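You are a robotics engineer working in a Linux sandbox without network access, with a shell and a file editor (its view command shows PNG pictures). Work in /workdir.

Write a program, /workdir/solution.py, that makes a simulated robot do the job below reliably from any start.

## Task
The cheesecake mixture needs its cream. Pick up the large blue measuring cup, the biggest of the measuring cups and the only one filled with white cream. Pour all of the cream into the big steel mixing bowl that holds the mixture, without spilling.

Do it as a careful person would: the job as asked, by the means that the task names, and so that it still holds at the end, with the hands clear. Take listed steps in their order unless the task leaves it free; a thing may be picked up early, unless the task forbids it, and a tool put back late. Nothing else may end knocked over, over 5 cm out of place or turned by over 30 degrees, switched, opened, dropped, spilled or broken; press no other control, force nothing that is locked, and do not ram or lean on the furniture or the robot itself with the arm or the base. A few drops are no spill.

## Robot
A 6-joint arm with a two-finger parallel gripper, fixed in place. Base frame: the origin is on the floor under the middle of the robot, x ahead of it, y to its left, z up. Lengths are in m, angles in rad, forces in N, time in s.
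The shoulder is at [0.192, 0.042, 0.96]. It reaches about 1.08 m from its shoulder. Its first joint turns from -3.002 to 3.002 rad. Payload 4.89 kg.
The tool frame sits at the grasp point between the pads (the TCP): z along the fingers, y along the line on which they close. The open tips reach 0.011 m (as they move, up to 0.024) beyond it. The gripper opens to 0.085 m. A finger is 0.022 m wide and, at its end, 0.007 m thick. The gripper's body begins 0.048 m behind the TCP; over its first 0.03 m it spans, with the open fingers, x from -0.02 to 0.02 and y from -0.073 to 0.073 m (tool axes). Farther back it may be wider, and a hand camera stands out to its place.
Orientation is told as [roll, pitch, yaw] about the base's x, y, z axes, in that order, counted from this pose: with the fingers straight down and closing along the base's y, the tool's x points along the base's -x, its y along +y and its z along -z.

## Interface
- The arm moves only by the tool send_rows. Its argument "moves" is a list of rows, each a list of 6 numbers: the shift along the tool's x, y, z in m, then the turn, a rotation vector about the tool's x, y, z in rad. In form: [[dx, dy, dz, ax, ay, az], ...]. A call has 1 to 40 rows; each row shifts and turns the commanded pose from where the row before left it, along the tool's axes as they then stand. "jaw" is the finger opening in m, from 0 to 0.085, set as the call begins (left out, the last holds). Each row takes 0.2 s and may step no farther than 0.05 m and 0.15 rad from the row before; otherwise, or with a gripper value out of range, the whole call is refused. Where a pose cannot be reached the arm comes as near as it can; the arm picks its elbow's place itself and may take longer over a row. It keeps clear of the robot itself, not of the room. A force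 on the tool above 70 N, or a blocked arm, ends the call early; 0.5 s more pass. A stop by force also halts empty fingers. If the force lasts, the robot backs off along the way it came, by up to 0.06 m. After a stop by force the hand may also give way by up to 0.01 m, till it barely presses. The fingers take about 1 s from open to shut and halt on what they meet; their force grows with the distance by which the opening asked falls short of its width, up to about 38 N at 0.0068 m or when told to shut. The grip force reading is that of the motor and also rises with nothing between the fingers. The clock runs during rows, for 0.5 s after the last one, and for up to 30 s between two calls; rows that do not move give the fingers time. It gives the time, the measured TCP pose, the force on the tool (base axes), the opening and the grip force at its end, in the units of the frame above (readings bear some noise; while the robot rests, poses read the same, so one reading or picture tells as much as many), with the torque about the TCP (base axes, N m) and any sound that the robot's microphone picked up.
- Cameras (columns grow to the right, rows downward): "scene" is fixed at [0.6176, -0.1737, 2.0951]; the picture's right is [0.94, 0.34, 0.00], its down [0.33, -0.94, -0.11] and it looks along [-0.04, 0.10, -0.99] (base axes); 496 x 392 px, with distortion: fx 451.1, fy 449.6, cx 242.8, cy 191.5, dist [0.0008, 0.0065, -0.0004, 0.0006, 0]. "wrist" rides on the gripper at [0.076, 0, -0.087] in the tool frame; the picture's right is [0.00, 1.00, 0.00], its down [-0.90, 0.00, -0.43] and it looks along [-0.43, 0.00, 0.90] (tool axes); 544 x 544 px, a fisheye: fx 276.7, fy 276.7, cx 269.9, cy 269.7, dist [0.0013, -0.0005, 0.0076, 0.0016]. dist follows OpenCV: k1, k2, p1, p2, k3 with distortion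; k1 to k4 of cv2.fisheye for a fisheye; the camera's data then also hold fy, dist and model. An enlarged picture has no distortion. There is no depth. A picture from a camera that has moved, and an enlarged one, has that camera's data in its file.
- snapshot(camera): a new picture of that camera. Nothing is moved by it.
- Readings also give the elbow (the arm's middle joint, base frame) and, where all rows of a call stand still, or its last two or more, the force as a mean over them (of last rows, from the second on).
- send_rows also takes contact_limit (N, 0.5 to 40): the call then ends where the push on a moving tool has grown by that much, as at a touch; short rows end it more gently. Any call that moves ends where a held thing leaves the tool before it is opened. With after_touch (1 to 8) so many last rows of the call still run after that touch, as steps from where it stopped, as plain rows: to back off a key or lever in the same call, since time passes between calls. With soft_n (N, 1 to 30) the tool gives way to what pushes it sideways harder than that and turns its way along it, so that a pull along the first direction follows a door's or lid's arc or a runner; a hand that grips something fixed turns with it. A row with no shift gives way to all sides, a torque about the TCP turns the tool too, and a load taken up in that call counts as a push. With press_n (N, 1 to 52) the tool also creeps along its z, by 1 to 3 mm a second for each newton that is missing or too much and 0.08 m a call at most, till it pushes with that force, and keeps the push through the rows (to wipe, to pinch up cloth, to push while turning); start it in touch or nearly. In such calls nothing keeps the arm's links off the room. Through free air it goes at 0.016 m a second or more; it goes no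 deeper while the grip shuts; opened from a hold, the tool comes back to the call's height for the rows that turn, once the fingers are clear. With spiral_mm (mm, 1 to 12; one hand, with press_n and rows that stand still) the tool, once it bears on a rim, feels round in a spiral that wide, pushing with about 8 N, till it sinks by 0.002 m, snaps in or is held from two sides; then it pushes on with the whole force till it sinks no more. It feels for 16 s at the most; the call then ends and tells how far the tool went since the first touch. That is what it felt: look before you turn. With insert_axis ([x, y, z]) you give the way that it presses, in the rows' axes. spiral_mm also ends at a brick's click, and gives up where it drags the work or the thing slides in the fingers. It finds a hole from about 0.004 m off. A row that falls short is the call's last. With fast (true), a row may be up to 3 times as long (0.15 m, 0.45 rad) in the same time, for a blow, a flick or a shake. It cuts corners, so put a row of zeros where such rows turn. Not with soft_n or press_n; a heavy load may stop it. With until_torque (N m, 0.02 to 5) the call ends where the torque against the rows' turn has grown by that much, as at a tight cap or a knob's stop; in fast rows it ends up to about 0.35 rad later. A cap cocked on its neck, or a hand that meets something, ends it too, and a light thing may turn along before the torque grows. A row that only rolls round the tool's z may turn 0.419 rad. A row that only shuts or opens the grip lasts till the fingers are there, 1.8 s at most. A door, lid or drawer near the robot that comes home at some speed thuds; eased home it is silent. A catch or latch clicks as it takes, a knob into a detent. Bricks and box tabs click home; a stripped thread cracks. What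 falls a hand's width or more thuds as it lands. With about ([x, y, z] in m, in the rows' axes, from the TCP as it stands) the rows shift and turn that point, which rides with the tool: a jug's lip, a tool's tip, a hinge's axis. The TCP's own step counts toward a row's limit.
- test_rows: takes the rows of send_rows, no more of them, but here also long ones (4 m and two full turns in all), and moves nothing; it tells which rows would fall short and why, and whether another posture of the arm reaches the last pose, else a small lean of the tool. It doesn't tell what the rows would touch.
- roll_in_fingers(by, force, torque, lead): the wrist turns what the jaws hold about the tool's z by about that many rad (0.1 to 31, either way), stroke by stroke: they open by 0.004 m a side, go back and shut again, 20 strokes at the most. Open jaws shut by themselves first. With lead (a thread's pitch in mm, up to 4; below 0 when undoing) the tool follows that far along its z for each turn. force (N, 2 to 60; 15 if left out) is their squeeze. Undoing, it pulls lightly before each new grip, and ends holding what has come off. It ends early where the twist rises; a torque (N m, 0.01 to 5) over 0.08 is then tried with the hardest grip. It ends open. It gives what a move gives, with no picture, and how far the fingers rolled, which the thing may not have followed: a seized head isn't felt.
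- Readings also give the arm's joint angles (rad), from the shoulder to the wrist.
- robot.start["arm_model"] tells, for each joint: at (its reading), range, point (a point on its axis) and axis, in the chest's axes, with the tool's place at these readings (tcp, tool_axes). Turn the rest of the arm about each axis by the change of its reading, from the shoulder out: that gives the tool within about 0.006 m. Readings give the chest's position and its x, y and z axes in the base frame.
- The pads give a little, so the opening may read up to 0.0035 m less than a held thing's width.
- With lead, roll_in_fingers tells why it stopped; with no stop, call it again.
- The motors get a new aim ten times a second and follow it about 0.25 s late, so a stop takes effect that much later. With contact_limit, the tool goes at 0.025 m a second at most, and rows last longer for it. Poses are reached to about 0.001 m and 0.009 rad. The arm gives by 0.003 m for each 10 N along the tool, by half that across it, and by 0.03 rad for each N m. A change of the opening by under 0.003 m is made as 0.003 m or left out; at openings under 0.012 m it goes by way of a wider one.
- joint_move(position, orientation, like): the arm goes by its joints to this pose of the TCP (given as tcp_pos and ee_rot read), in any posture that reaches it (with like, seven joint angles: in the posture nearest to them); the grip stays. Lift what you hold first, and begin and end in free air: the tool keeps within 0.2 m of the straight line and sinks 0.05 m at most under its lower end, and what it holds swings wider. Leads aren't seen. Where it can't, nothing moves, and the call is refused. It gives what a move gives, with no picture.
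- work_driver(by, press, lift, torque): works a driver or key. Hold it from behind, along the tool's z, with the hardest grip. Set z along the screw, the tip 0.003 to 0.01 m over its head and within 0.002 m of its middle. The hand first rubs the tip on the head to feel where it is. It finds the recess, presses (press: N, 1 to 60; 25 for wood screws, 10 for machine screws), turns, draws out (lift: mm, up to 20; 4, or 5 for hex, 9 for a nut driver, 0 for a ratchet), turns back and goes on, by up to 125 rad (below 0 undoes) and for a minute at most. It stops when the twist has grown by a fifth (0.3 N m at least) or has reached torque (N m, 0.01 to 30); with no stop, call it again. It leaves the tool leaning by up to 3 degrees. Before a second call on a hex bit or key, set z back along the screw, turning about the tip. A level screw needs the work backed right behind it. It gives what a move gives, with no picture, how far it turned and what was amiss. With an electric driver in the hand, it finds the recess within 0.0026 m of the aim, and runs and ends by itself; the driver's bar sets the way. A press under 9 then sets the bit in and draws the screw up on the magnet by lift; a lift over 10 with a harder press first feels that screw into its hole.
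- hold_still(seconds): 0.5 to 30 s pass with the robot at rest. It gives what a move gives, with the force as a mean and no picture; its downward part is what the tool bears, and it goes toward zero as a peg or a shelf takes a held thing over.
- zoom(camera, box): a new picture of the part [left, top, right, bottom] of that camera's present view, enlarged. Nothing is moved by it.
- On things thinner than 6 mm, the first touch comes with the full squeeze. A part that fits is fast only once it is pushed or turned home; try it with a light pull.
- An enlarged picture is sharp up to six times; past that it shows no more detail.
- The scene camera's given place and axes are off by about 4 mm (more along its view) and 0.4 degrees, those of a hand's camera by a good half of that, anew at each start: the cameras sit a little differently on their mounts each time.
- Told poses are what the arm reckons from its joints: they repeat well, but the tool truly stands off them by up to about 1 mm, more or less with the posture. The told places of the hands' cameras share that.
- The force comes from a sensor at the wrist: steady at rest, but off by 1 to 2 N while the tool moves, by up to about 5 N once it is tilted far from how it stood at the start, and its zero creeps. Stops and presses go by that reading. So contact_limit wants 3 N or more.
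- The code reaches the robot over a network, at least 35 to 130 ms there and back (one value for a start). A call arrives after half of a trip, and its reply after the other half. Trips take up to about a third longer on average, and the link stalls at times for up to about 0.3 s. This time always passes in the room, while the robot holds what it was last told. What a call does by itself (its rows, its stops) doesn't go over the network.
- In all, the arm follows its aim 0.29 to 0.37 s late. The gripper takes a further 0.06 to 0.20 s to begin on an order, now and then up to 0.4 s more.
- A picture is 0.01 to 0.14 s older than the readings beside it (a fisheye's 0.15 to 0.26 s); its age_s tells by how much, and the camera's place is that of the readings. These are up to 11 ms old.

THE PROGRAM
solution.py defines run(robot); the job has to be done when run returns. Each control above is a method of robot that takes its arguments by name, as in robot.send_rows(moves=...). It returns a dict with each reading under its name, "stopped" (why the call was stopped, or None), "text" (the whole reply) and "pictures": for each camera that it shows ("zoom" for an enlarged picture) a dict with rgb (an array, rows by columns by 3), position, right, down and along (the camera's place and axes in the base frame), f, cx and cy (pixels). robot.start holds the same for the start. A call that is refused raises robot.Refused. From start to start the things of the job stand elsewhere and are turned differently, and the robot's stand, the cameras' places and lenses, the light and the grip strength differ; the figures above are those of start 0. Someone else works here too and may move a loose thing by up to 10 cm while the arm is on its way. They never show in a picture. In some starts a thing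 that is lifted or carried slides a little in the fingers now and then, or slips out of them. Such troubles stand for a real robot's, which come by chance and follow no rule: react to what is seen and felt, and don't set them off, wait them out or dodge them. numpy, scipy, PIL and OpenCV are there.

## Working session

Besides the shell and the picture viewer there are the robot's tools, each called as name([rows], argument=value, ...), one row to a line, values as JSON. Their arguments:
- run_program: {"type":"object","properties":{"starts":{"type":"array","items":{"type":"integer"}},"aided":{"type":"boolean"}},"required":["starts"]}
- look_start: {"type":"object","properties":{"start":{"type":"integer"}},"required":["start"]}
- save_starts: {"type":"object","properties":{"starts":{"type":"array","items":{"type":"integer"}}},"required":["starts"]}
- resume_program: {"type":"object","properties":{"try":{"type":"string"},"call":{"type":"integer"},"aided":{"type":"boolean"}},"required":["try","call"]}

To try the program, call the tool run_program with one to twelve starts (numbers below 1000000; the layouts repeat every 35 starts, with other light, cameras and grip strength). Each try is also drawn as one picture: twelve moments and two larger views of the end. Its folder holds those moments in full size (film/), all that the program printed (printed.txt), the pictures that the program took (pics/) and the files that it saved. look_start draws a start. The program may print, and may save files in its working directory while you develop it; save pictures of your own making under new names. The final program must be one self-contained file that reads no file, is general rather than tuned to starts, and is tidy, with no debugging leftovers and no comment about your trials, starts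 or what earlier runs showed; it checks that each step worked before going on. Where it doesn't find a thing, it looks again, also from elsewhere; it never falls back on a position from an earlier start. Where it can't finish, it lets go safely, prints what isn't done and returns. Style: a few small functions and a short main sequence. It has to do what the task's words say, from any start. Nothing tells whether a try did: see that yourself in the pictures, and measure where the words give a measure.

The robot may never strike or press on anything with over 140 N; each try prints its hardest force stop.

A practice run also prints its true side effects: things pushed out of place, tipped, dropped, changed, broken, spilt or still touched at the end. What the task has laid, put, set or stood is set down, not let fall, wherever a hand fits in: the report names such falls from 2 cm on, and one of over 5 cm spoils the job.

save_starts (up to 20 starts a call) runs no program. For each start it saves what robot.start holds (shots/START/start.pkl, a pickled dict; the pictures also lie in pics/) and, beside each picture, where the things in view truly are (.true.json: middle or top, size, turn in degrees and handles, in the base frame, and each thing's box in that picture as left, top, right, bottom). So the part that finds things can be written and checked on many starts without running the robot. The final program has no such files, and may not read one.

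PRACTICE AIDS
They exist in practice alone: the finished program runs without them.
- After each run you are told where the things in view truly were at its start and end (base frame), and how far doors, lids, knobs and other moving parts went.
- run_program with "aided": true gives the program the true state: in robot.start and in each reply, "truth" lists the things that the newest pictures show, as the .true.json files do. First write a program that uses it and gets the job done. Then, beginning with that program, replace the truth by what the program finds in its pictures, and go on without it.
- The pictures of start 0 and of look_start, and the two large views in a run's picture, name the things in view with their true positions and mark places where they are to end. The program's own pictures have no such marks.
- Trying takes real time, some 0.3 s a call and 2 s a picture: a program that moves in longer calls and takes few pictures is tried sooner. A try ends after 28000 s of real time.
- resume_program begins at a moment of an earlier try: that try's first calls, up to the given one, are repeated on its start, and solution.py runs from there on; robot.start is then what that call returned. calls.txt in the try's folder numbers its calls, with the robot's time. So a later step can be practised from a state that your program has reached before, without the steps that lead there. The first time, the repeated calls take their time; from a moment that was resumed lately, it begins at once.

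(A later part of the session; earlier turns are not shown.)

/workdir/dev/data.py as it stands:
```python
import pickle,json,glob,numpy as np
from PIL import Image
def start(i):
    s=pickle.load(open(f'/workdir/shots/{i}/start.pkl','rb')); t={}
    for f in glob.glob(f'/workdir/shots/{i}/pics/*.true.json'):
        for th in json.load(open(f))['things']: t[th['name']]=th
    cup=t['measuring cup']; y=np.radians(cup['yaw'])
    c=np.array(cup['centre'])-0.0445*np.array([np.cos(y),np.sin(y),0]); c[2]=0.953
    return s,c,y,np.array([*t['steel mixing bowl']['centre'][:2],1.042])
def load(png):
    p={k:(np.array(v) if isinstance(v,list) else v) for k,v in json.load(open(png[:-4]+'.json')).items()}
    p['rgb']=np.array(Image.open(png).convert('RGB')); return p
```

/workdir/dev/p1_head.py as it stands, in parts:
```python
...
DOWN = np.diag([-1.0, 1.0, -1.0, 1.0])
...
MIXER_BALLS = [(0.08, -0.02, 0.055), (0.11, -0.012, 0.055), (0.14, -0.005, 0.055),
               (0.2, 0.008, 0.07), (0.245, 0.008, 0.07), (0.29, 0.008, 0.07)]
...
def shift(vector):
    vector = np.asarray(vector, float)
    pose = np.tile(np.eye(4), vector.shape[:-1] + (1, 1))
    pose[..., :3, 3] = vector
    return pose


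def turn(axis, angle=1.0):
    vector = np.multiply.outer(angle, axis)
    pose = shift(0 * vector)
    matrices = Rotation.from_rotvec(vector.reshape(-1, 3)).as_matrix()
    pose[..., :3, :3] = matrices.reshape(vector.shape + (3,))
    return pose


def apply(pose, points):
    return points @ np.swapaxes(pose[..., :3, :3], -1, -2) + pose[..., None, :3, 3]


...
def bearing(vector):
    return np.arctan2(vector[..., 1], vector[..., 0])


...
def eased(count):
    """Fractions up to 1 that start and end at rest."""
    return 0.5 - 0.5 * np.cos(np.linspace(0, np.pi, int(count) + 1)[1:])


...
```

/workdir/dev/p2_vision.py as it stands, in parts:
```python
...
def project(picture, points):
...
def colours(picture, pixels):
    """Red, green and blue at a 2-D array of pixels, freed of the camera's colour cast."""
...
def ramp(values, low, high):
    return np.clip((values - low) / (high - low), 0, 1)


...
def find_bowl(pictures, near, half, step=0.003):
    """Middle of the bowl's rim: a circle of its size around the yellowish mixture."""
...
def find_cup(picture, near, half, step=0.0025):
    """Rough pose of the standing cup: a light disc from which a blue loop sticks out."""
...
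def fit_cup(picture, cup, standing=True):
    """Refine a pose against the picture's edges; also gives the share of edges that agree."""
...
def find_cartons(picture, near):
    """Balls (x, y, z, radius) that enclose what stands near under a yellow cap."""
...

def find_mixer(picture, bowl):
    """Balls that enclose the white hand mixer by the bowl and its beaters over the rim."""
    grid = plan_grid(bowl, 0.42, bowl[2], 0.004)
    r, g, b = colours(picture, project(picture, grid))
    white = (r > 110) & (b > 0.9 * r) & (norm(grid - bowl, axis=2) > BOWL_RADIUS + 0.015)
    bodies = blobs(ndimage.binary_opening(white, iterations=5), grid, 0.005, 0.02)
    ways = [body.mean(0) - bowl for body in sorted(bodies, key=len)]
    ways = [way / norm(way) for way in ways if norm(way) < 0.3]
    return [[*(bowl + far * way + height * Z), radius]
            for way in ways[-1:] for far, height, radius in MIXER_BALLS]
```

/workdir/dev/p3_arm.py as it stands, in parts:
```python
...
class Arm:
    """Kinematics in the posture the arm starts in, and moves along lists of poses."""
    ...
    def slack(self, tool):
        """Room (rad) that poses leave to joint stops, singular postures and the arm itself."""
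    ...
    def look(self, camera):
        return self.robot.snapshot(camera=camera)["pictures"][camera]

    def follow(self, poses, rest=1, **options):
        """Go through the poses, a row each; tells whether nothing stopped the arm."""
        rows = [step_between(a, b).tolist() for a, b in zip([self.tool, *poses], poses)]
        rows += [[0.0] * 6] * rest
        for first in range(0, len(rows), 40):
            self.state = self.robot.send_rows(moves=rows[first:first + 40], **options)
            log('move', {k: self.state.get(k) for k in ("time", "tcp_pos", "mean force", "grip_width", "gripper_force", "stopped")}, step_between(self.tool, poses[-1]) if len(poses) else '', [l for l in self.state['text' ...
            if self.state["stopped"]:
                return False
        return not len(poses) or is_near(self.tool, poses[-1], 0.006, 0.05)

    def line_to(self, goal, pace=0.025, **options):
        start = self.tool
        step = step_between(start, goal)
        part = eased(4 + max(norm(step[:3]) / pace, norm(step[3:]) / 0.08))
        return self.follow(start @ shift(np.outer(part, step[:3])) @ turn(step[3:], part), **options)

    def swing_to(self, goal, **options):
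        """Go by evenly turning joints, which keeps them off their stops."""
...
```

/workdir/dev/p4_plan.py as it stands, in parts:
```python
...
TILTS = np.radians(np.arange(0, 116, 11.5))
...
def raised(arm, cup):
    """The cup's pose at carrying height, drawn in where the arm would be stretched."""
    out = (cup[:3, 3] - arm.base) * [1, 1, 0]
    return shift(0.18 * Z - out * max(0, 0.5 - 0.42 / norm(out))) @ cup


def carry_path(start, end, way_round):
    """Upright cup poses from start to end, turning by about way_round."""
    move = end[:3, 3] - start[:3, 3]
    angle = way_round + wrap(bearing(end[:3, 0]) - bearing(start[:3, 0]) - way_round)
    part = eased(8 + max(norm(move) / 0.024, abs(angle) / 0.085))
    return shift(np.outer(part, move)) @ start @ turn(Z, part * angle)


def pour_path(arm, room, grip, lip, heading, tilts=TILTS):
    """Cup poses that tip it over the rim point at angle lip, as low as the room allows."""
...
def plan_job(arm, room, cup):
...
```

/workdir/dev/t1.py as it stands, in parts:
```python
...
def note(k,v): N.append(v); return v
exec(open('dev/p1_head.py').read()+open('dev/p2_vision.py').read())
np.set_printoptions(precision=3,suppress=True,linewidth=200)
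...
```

```bash
cd /workdir; python3 - <<'EOF'
s=open('dev/p2_vision.py').read()
i=s.index("def find_mixer")
s=s[:i]+'''def find_mixer(picture, bowl):
    """Balls that enclose the white hand mixer by the bowl and its beaters over the rim."""
    ways = shift(bowl) @ turn(Z, np.radians(np.arange(360)))

    def whiteness(near, far, left, right):
        x, y = np.meshgrid(np.linspace(near, far, 9), np.linspace(left, right, 9))
        patch = apply(ways, np.c_[x.ravel(), y.ravel(), np.zeros(x.size)])
        r, _, b = colours(picture, project(picture, patch))
        return np.mean(ramp(b, 90, 200) * (b > 0.9 * r), axis=1)

    flanks = np.maximum(whiteness(0.19, 0.27, 0.06, 0.08), whiteness(0.19, 0.27, -0.08, -0.06))
    score = (whiteness(0.19, 0.27, -0.035, 0.035) - flanks) * whiteness(0.05, 0.09, -0.03, 0.03)
    way = ways[score.argmax(), :3, 0]
    log('mixer', score.max(), np.degrees(bearing(way)))
    return [[*(bowl + far * way + height * Z), radius]
            for far, height, radius in MIXER_BALLS if score.max() > 0.1]


'''
open('dev/p2_vision.py','w').write(s)
EOF
cat > dev/t3.py <<'EOF'
import sys,time; sys.path.insert(0,'dev')
from data import *
def log(k,a,b): print('(%.2f %d)'%(a,b),end=' ')
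exec(''.join(open(f'dev/{f}.py').read() for f in ['p1_head','p2_vision']))
for i in range(35):
    s,c,y,B=start(i); find_mixer(s['pictures']['scene'],B)
EOF
python3 dev/t3.py
cat > dev/p5_main.py <<'EOF'
def view_of(arm, place):
    for tilt in np.radians(np.arange(0, 50, 5)):
        tool = (shift(place) @ turn(Z, bearing(place - arm.base)) @ turn(Y, -tilt) @ DOWN
                @ shift([-0.034, 0, -0.16]))
        if arm.slack(tool) > 0.3:
            break
    return tool

def show(tag, cup, share=0):
    log(tag, apply(cup, np.array([0.0445,0,-0.0255]))[0], np.degrees(Rotation.from_matrix(cup[:3,:3]).as_euler('xyz')), share)

def peek(arm, place, half=70):
    u,v=project(arm.robot.start['pictures']['scene'],place)
    arm.robot.zoom(camera='scene',box=[int(max(0,u-half)),int(max(0,v-half)),int(min(495,u+half)),int(min(391,v+half))])

def run(robot):
    arm = Arm(robot)
    scene = robot.start["pictures"]["scene"]
    ahead = arm.base + 0.7 * X
    bowl, cup = find_bowl([scene], ahead, 0.8), find_cup(scene, ahead, 0.8)
    room = SimpleNamespace(bowl=bowl, mixer=find_mixer(scene, bowl), cartons=find_cartons(scene, cup[:3, 3]))
    arm.swing_to(view_of(arm, apply(cup, 0.03 * X)[0]))
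    picture = arm.look("wrist")
    cup = find_cup(picture, cup[:3, 3], 0.25); show('rough', cup)
    cup, share = fit_cup(picture, cup); show('fit', cup, share)
    log(room.cartons[::3], find_cartons(picture, cup[:3, 3])[::3])
    plan = plan_job(arm, room, cup); log(plan)
    arm.swing_to(raised(arm, cup) @ plan.grip, jaw=0.03)
    arm.line_to(shift(0.04 * Z) @ cup @ plan.grip)
    show('hover', *fit_cup(arm.look("wrist"), cup))
    arm.line_to(cup @ plan.grip, contact_limit=4)
    show('down', *fit_cup(arm.look("wrist"), cup))
    arm.follow([], jaw=0.0)
    show('shut', *fit_cup(arm.look("wrist"), cup, False))
    arm.line_to(shift(0.04 * Z) @ cup @ plan.grip, pace=0.005)
    show('lift', *fit_cup(arm.look("wrist"), arm.tool @ inv(plan.grip), False))
    arm.line_to(raised(arm, cup) @ plan.grip, pace=0.012)
    tilts = eased(75) * TILTS[-1]
    cups = pour_path(arm, room, plan.grip, plan.lip, plan.heading, np.r_[0, tilts])
    arm.follow(carry_path(raised(arm, cup), cups[0], plan.angle) @ plan.grip, rest=3)
    picture = arm.look("wrist")
    show('over', *fit_cup(picture, arm.tool @ inv(plan.grip), False)); show('want', cups[0])
    log(bowl, find_bowl([picture], bowl, 0.3), find_bowl([arm.look('scene')], bowl, 0.3))
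    for part in np.split(cups, [32, 38, 44, 52]):
        arm.follow(part @ plan.grip, rest=0)
        picture=arm.look("wrist"); peek(arm, bowl, 90)
        show('pour', *fit_cup(picture, arm.tool @ inv(plan.grip), False)); show('want', part[-1])
    arm.follow([], rest=15)
    arm.look("wrist"); peek(arm, apply(arm.tool,-0.1*Z)[0], 90)
    arm.follow(cups[::-2] @ plan.grip)
    arm.look("wrist")
    arm.follow(carry_path(cups[0], raised(arm, cup), -plan.angle) @ plan.grip)
    arm.line_to(shift(0.04 * Z) @ cup @ plan.grip, rest=3)
    show('back', *fit_cup(arm.look("wrist"), arm.tool @ inv(plan.grip), False))
    arm.line_to(cup @ plan.grip, contact_limit=4)
    arm.follow([], jaw=0.03)
    arm.line_to(shift(0.04 * Z) @ cup @ plan.grip)
    arm.line_to(raised(arm, cup) @ plan.grip)
    arm.look("wrist"); peek(arm, bowl)
    print(' '*2500)
EOF
cat > dev/build.sh <<'EOF'
cd /workdir; cat dev/p1_head.py dev/p2_vision.py dev/p3_arm.py dev/p4_plan.py dev/p5_main.py > solution.py
cat >> solution.py <<'E2'


np.set_printoptions(precision=4, suppress=True, linewidth=200)
log = print
E2
EOF
sh dev/build.sh
```

```text
(0.63 112) (0.56 114) (0.46 112) (0.51 112) (0.52 113) (0.63 114) (0.62 113) (0.52 114) (0.43 115) (0.68 113) (0.43 113) (0.39 113) (0.46 111) (0.60 112) (0.61 113) (0.33 117) (0.63 115) (0.55 112) (0.61 112) (0.50 113) (0.60 115) (0.46 112) (0.70 112) (0.63 115) (0.55 116) (0.58 115) (0.33 113) (0.60 114) (0.43 115) (0.61 111) (0.52 109) (0.61 116) (0.44 115) (0.56 108) (0.47 114) 
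```

run_program(starts=[1], aided=true)

```text
start 1: the program ran to its end; ended at 88 s after 44 calls; force stops 0; side effects: none; picture: runs/008_start1/film.png
truly, at the start (base frame, m): measuring cup middle [0.935, -0.248, 0.928], turned 176.0 degrees; steel mixing bowl middle [0.823, 0.204, 0.973], turned -90.0 degrees
truly, at the end (base frame, m): measuring cup middle [0.935, -0.244, 0.928], turned 169.0 degrees; steel mixing bowl middle [0.823, 0.204, 0.973], turned -90.0 degrees; lid middle [1.03, -0.35, 1.031], turned -65.0 degrees; double cream carton middle [1.03, -0.35, 0.966], turned -65.0 degrees; mixer cord middle [0.88, -0.016, 0.909]; hob power key middle [0.744, -0.045, 0.903], slid to -0.0 (shut 0.0, open 0.002); mixer plug middle [1.238, -0.23, 1.03], turned -90.0 degrees; hob plus key middle [0.744, -0.008, 0.903], slid to -0.0 (shut 0.0, open 0.002); hob minus key middle [0.744, 0.02, 0.903], slid to -0.0 (shut 0.0, open 0.002); silicone spatula middle [0.69, -0.33, 0.906], turned -90.0 degrees; back right ring key middle [0.744, 0.057, 0.903], slid to -0.0 (shut 0.0, open 0.002); front right ring key middle [0.744, 0.083, 0.903], slid to -0.0 (shut 0.0, open 0.002); measuring jug middle [1.1, -0.52, 0.972], turned -110.0 degrees; kitchen scale middle [0.85, -0.53, 0.909], turned -90.0 degrees; back left ring key middle [0.744, 0.109, 0.903], slid to -0.0 (shut 0.0, open 0.002)
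truly, parts that move: hob power key slides from 0 (shut) to 2 (open) mm: -0 at the start, -0 to -0 on the way, -0 at the end; hob plus key slides from 0 (shut) to 2 (open) mm: -0 at the start, -0 to -0 on the way, -0 at the end; hob minus key slides from 0 (shut) to 2 (open) mm: -0 at the start, -0 to -0 on the way, -0 at the end; back right ring key slides from 0 (shut) to 2 (open) mm: -0 at the start, -0 to -0 on the way, -0 at the end; kitchen scale tare button slides from 0 (shut) to 2 (open) mm: -0 at the start, -0 to -0 on the way, -0 at the end; front right ring key slides from 0 (shut) to 2 (open) mm: -0 at the start, -0 to -0 on the way, -0 at the end; beater eject button slides from 0 (shut) to 5 (open) mm: -0 at the start, -0 to -0 on the way, -0 at the end; back left ring key slides from 0 (shut) to 2 (open) mm: -0 at the start, -0 to -0 on the way, -0 at the end
```

```bash
cd /workdir; cat > dev/mont.py <<'EOF'
import sys,glob,os
from PIL import Image, ImageDraw
W=int(sys.argv[1]); nc=int(sys.argv[2])
fs=[f for a in sys.argv[3:] for f in sorted(glob.glob(a))]
M=Image.new('RGB',(W*nc,W*((len(fs)+nc-1)//nc)))
for j,f in enumerate(fs):
    I=Image.open(f).convert('RGB'); I.thumbnail((W,W),Image.LANCZOS); ImageDraw.Draw(I).text((3,3),f.split('/')[1]+' '+os.path.basename(f)[:-4],fill='yellow'); M.paste(I,(j%nc*W,j//nc*W))
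M.save('/tmp/a.png')
EOF
sed "s/'//g; s/tcp_pos: //; s/stopped: None//; s/gripper_force/gf/; s/grip_width/w/" runs/008_start1/printed.txt | cut -c1-200; python3 dev/mont.py 330 6 'runs/008_start1/pics/00[1-9]*.png' 'runs/008_start1/pics/0[1-9]*.png'
```

```text
mixer 0.6224136 114.00000000000001
move {time: 7.6, [0.9195, -0.2434, 1.1119], mean force: None, w: 0.0851, gf: 0.1, } [-0.0001  0.0001 -0.0005  0.0017 -0.0013  0.0036] []
rough [ 0.9329 -0.2501  0.9275] [  0.   0. 177.] 0
fit [ 0.9333 -0.2515  0.9257] [  0.      -0.     176.5635] 0.92479
[[np.float64(1.031592929292908), np.float64(-0.35091010101011255), np.float64(0.9999999999999977), 0.045]] [[np.float64(1.0230983486351717), np.float64(-0.3503719945086791), np.float64(0.9999999999999
namespace(cost=np.float64(1.9518011097612464), grip=array([[ 0.866 , -0.    , -0.5   ,  0.0078],
       [ 0.0392, -0.9969,  0.0679, -0.0447],
       [-0.4985, -0.0785, -0.8634,  0.0088],
       [ 0.    ,  0.    ,  0.    ,  1.    ]]), lip=np.float64(1.5707963267948966), heading=np.float64(4.1887902047863905), angle=np.float64(-0.463620319232378), fall=np.float64(0.035842604973889136), 
move {time: 12.3, [0.9187, -0.1939, 1.1399], mean force: None, w: 0.0304, gf: 0.0, } [ 0.0003 -0.0002 -0.0002  0.001   0.0031 -0.0014] []
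move {time: 15.2, [0.9718, -0.2097, 0.9995], mean force: None, w: 0.0301, gf: 0.1, } [-0.0009  0.0006 -0.0001 -0.006  -0.0016  0.0025] []
hover [ 0.9337 -0.2522  0.9261] [  0.      -0.     177.1849] 0.7154376
move {time: 18.1, [0.9727, -0.2091, 0.9603], mean force: None, w: 0.0301, gf: 0.1, } [ 0.0003  0.0001  0.0002 -0.     -0.0001 -0.0029] []
down [ 0.9352 -0.253   0.926 ] [  0.     -0.    177.846] 0.5680789
move {time: 19.8, [0.9726, -0.2091, 0.9601], mean force: [-1.08, -0.34, 0.13], w: 0.0064, gf: 25.6, }  []
shut [ 0.9327 -0.2511  0.9262] [ -0.6176   0.0671 174.4414] 0.54373676
move {time: 23.3, [0.9732, -0.2086, 1.0], mean force: None, w: 0.0064, gf: 24.8, } [ 0.0006 -0.0005 -0.0002  0.0035  0.     -0.002 ] []
lift [ 0.9331 -0.2514  0.9658] [ -0.6907   0.1841 174.6264] 0.57518893
move {time: 27.6, [0.9188, -0.1944, 1.1397], mean force: None, w: 0.0061, gf: 25.2, } [ 0.0002  0.0003 -0.0005 -0.003  -0.0018  0.0008] []
move {time: 34.4, [0.886, 0.2607, 1.1364], mean force: [0.18, -0.63, -1.48], w: 0.0061, gf: 24.9, } [-0.0008  0.0006  0.0002  0.0048 -0.0036  0.0024] []
over [0.8259 0.2604 1.1182] [-16.011   -1.244  142.9241] 0.20926593
want [0.8329 0.2404 1.1023] [  0.   0. 150.] 0
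[0.8268 0.1991 1.042 ] None [0.8268 0.1991 1.042 ]
move {time: 41.9, [0.8724, 0.2358, 1.1685], mean force: None, w: 0.0061, gf: 24.7, } [ 0.     -0.0002  0.0003 -0.0028  0.0033  0.0028] []
pour [0.8262 0.2532 1.126 ] [-52.0138  -1.0947 143.5308] 0.32719332
want [0.8357 0.2452 1.1128] [-42.0371   0.     150.    ] 0
move {time: 44.2, [0.8633, 0.2209, 1.1675], mean force: None, w: 0.0061, gf: 24.6, } [-0.0007 -0.0009  0.      0.0029  0.0008  0.0038] []
pour [0.8313 0.2439 1.1176] [-58.0064  -5.3752 147.3333] 0.4968436
want [0.8335 0.2414 1.1108] [-56.2958   0.     150.    ] 0
move {time: 46.5, [0.8525, 0.2017, 1.1597], mean force: None, w: 0.0061, gf: 24.3, } [-0.0003  0.0007  0.0001  0.0048  0.0016 -0.0003] []
pour [0.8264 0.2354 1.1134] [-73.5828  -6.1477 148.3374] 0.5303204
want [0.8299 0.2352 1.1069] [-70.6302   0.     150.    ] 0
move {time: 49.2, [0.8395, 0.1771, 1.1525], mean force: None, w: 0.0061, gf: 24.5, } [ 0.0008  0.0001  0.     -0.0085  0.0063 -0.0006] []
pour [0.8214 0.223  1.1121] [-88.7596  -6.6472 149.8311] 0.60057503
want [0.8238 0.2247 1.1069] [-88.31   0.   150.  ] 0
move {time: 55.1, [0.8196, 0.1438, 1.1445], mean force: None, w: 0.0061, gf: 24.3, } [-0.0002 -0.0004 -0.0007 -0.0014 -0.0013 -0.0036] []
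pour [0.8093 0.2043 1.1224] [-114.1505   -4.9134  152.2891] 0.51309353
want [0.8125 0.205  1.1179] [-115.    0.  150.] 0
move {time: 59.2, [0.8196, 0.1438, 1.1445], mean force: [0.9, 4.43, -3.08], w: 0.0061, gf: 24.8, }  []
move {time: 68.0, [0.8871, 0.261, 1.1365], mean force: None, w: 0.0051, gf: 24.2, } [-0.0001 -0.0002 -0.0001  0.002   0.004  -0.0014] []
move {time: 74.6, [0.918, -0.1949, 1.1391], mean force: None, w: 0.0051, gf: 23.2, } [-0.0007  0.0008 -0.0006  0.002  -0.0001 -0.0029] []
move {time: 77.9, [0.9723, -0.2084, 1.0], mean force: [-0.77, 0.33, 0.1], w: 0.0051, gf: 23.2, } [-0.0002 -0.0006  0.0003 -0.004  -0.0016  0.0025] []
back [ 0.9341 -0.2463  0.9641] [ -0.4593   0.9093 167.8074] 0.6090653
move {time: 80.8, [0.9727, -0.2092, 0.962], mean force: None, w: 0.0051, gf: 23.6, } [ 0.0011  0.0003  0.0017 -0.      0.0022  0.0004] []
move {time: 82.1, [0.9726, -0.2093, 0.9597], mean force: [-0.5, 0.04, 1.05], w: 0.0301, gf: 0.0, }  []
move {time: 84.1, [0.9726, -0.2092, 1.0003], mean force: None, w: 0.0301, gf: 0.0, } [ 0.0002  0.0002  0.0003 -0.      0.0022  0.0004] []
move {time: 87.1, [0.9192, -0.1943, 1.14], mean force: None, w: 0.0301, gf: 0.1, } [ 0.0007  0.0002 -0.0004  0.001  -0.0049 -0.0007] []
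                                                                                                                                                                                                        
```

View /tmp/a.png

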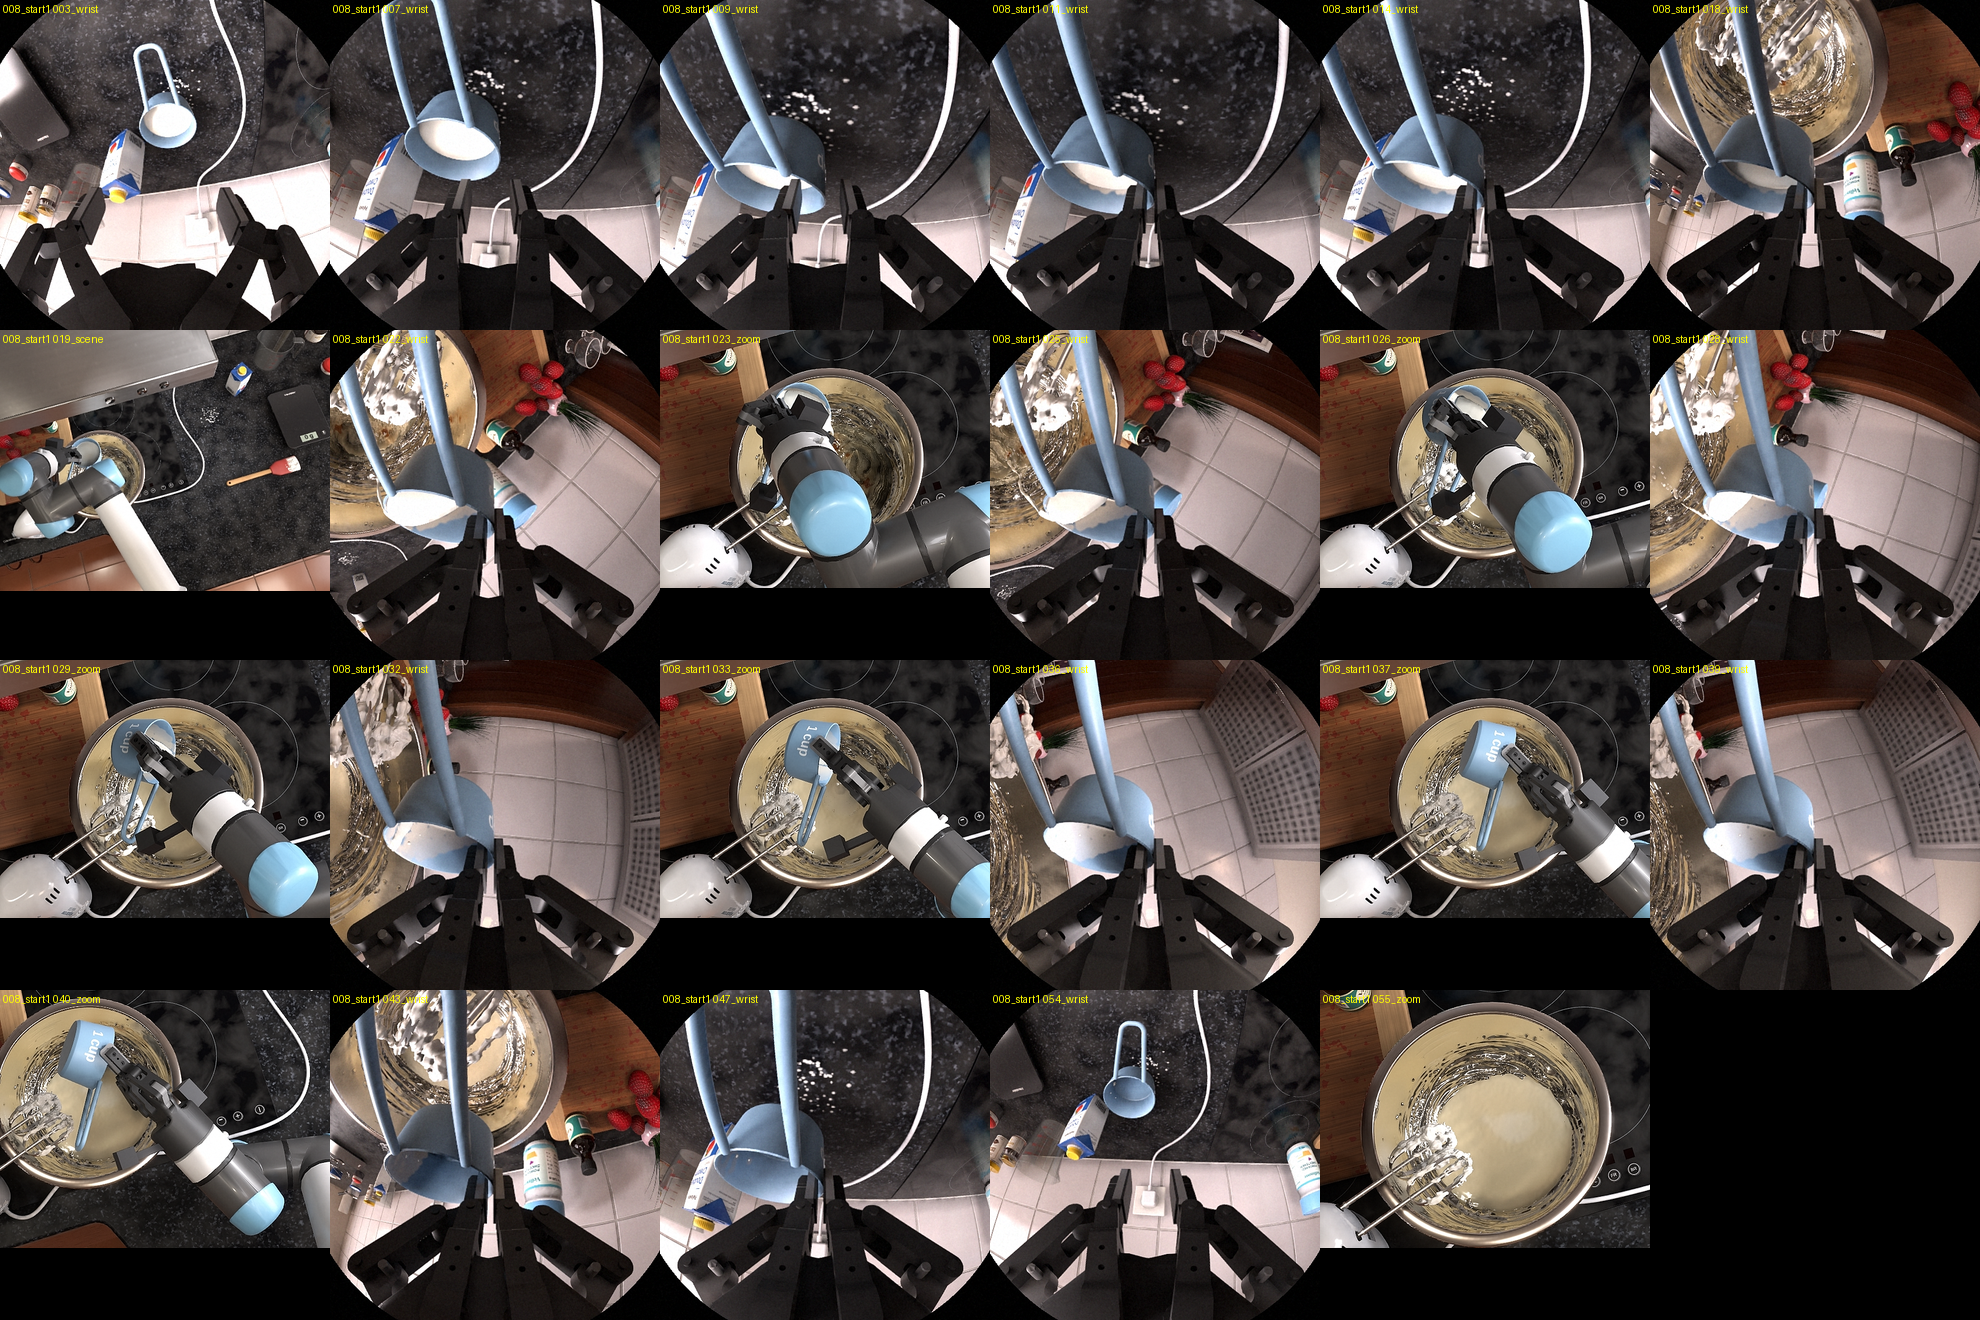

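```bash
cd /workdir; python3 -c "
from PIL import Image
d='runs/008_start1/pics/'
M=Image.new('RGB',(1600,800))
for j,(f,b) in enumerate([('022',(40,160,300,420)),('025',(40,160,300,420)),('028',(40,160,300,420)),('032',(40,160,300,420)),('036',(40,160,300,420)),('039',(40,160,300,420)),('043',(40,160,300,420)),('054',(150,90,310,250))]):
    M.paste(Image.open(d+f+'_wrist.png').crop(b).resize((400,400),Image.BICUBIC),(j%4*400,j//4*400))
M.save('/tmp/a.png')"
```

```text
(no output)
```

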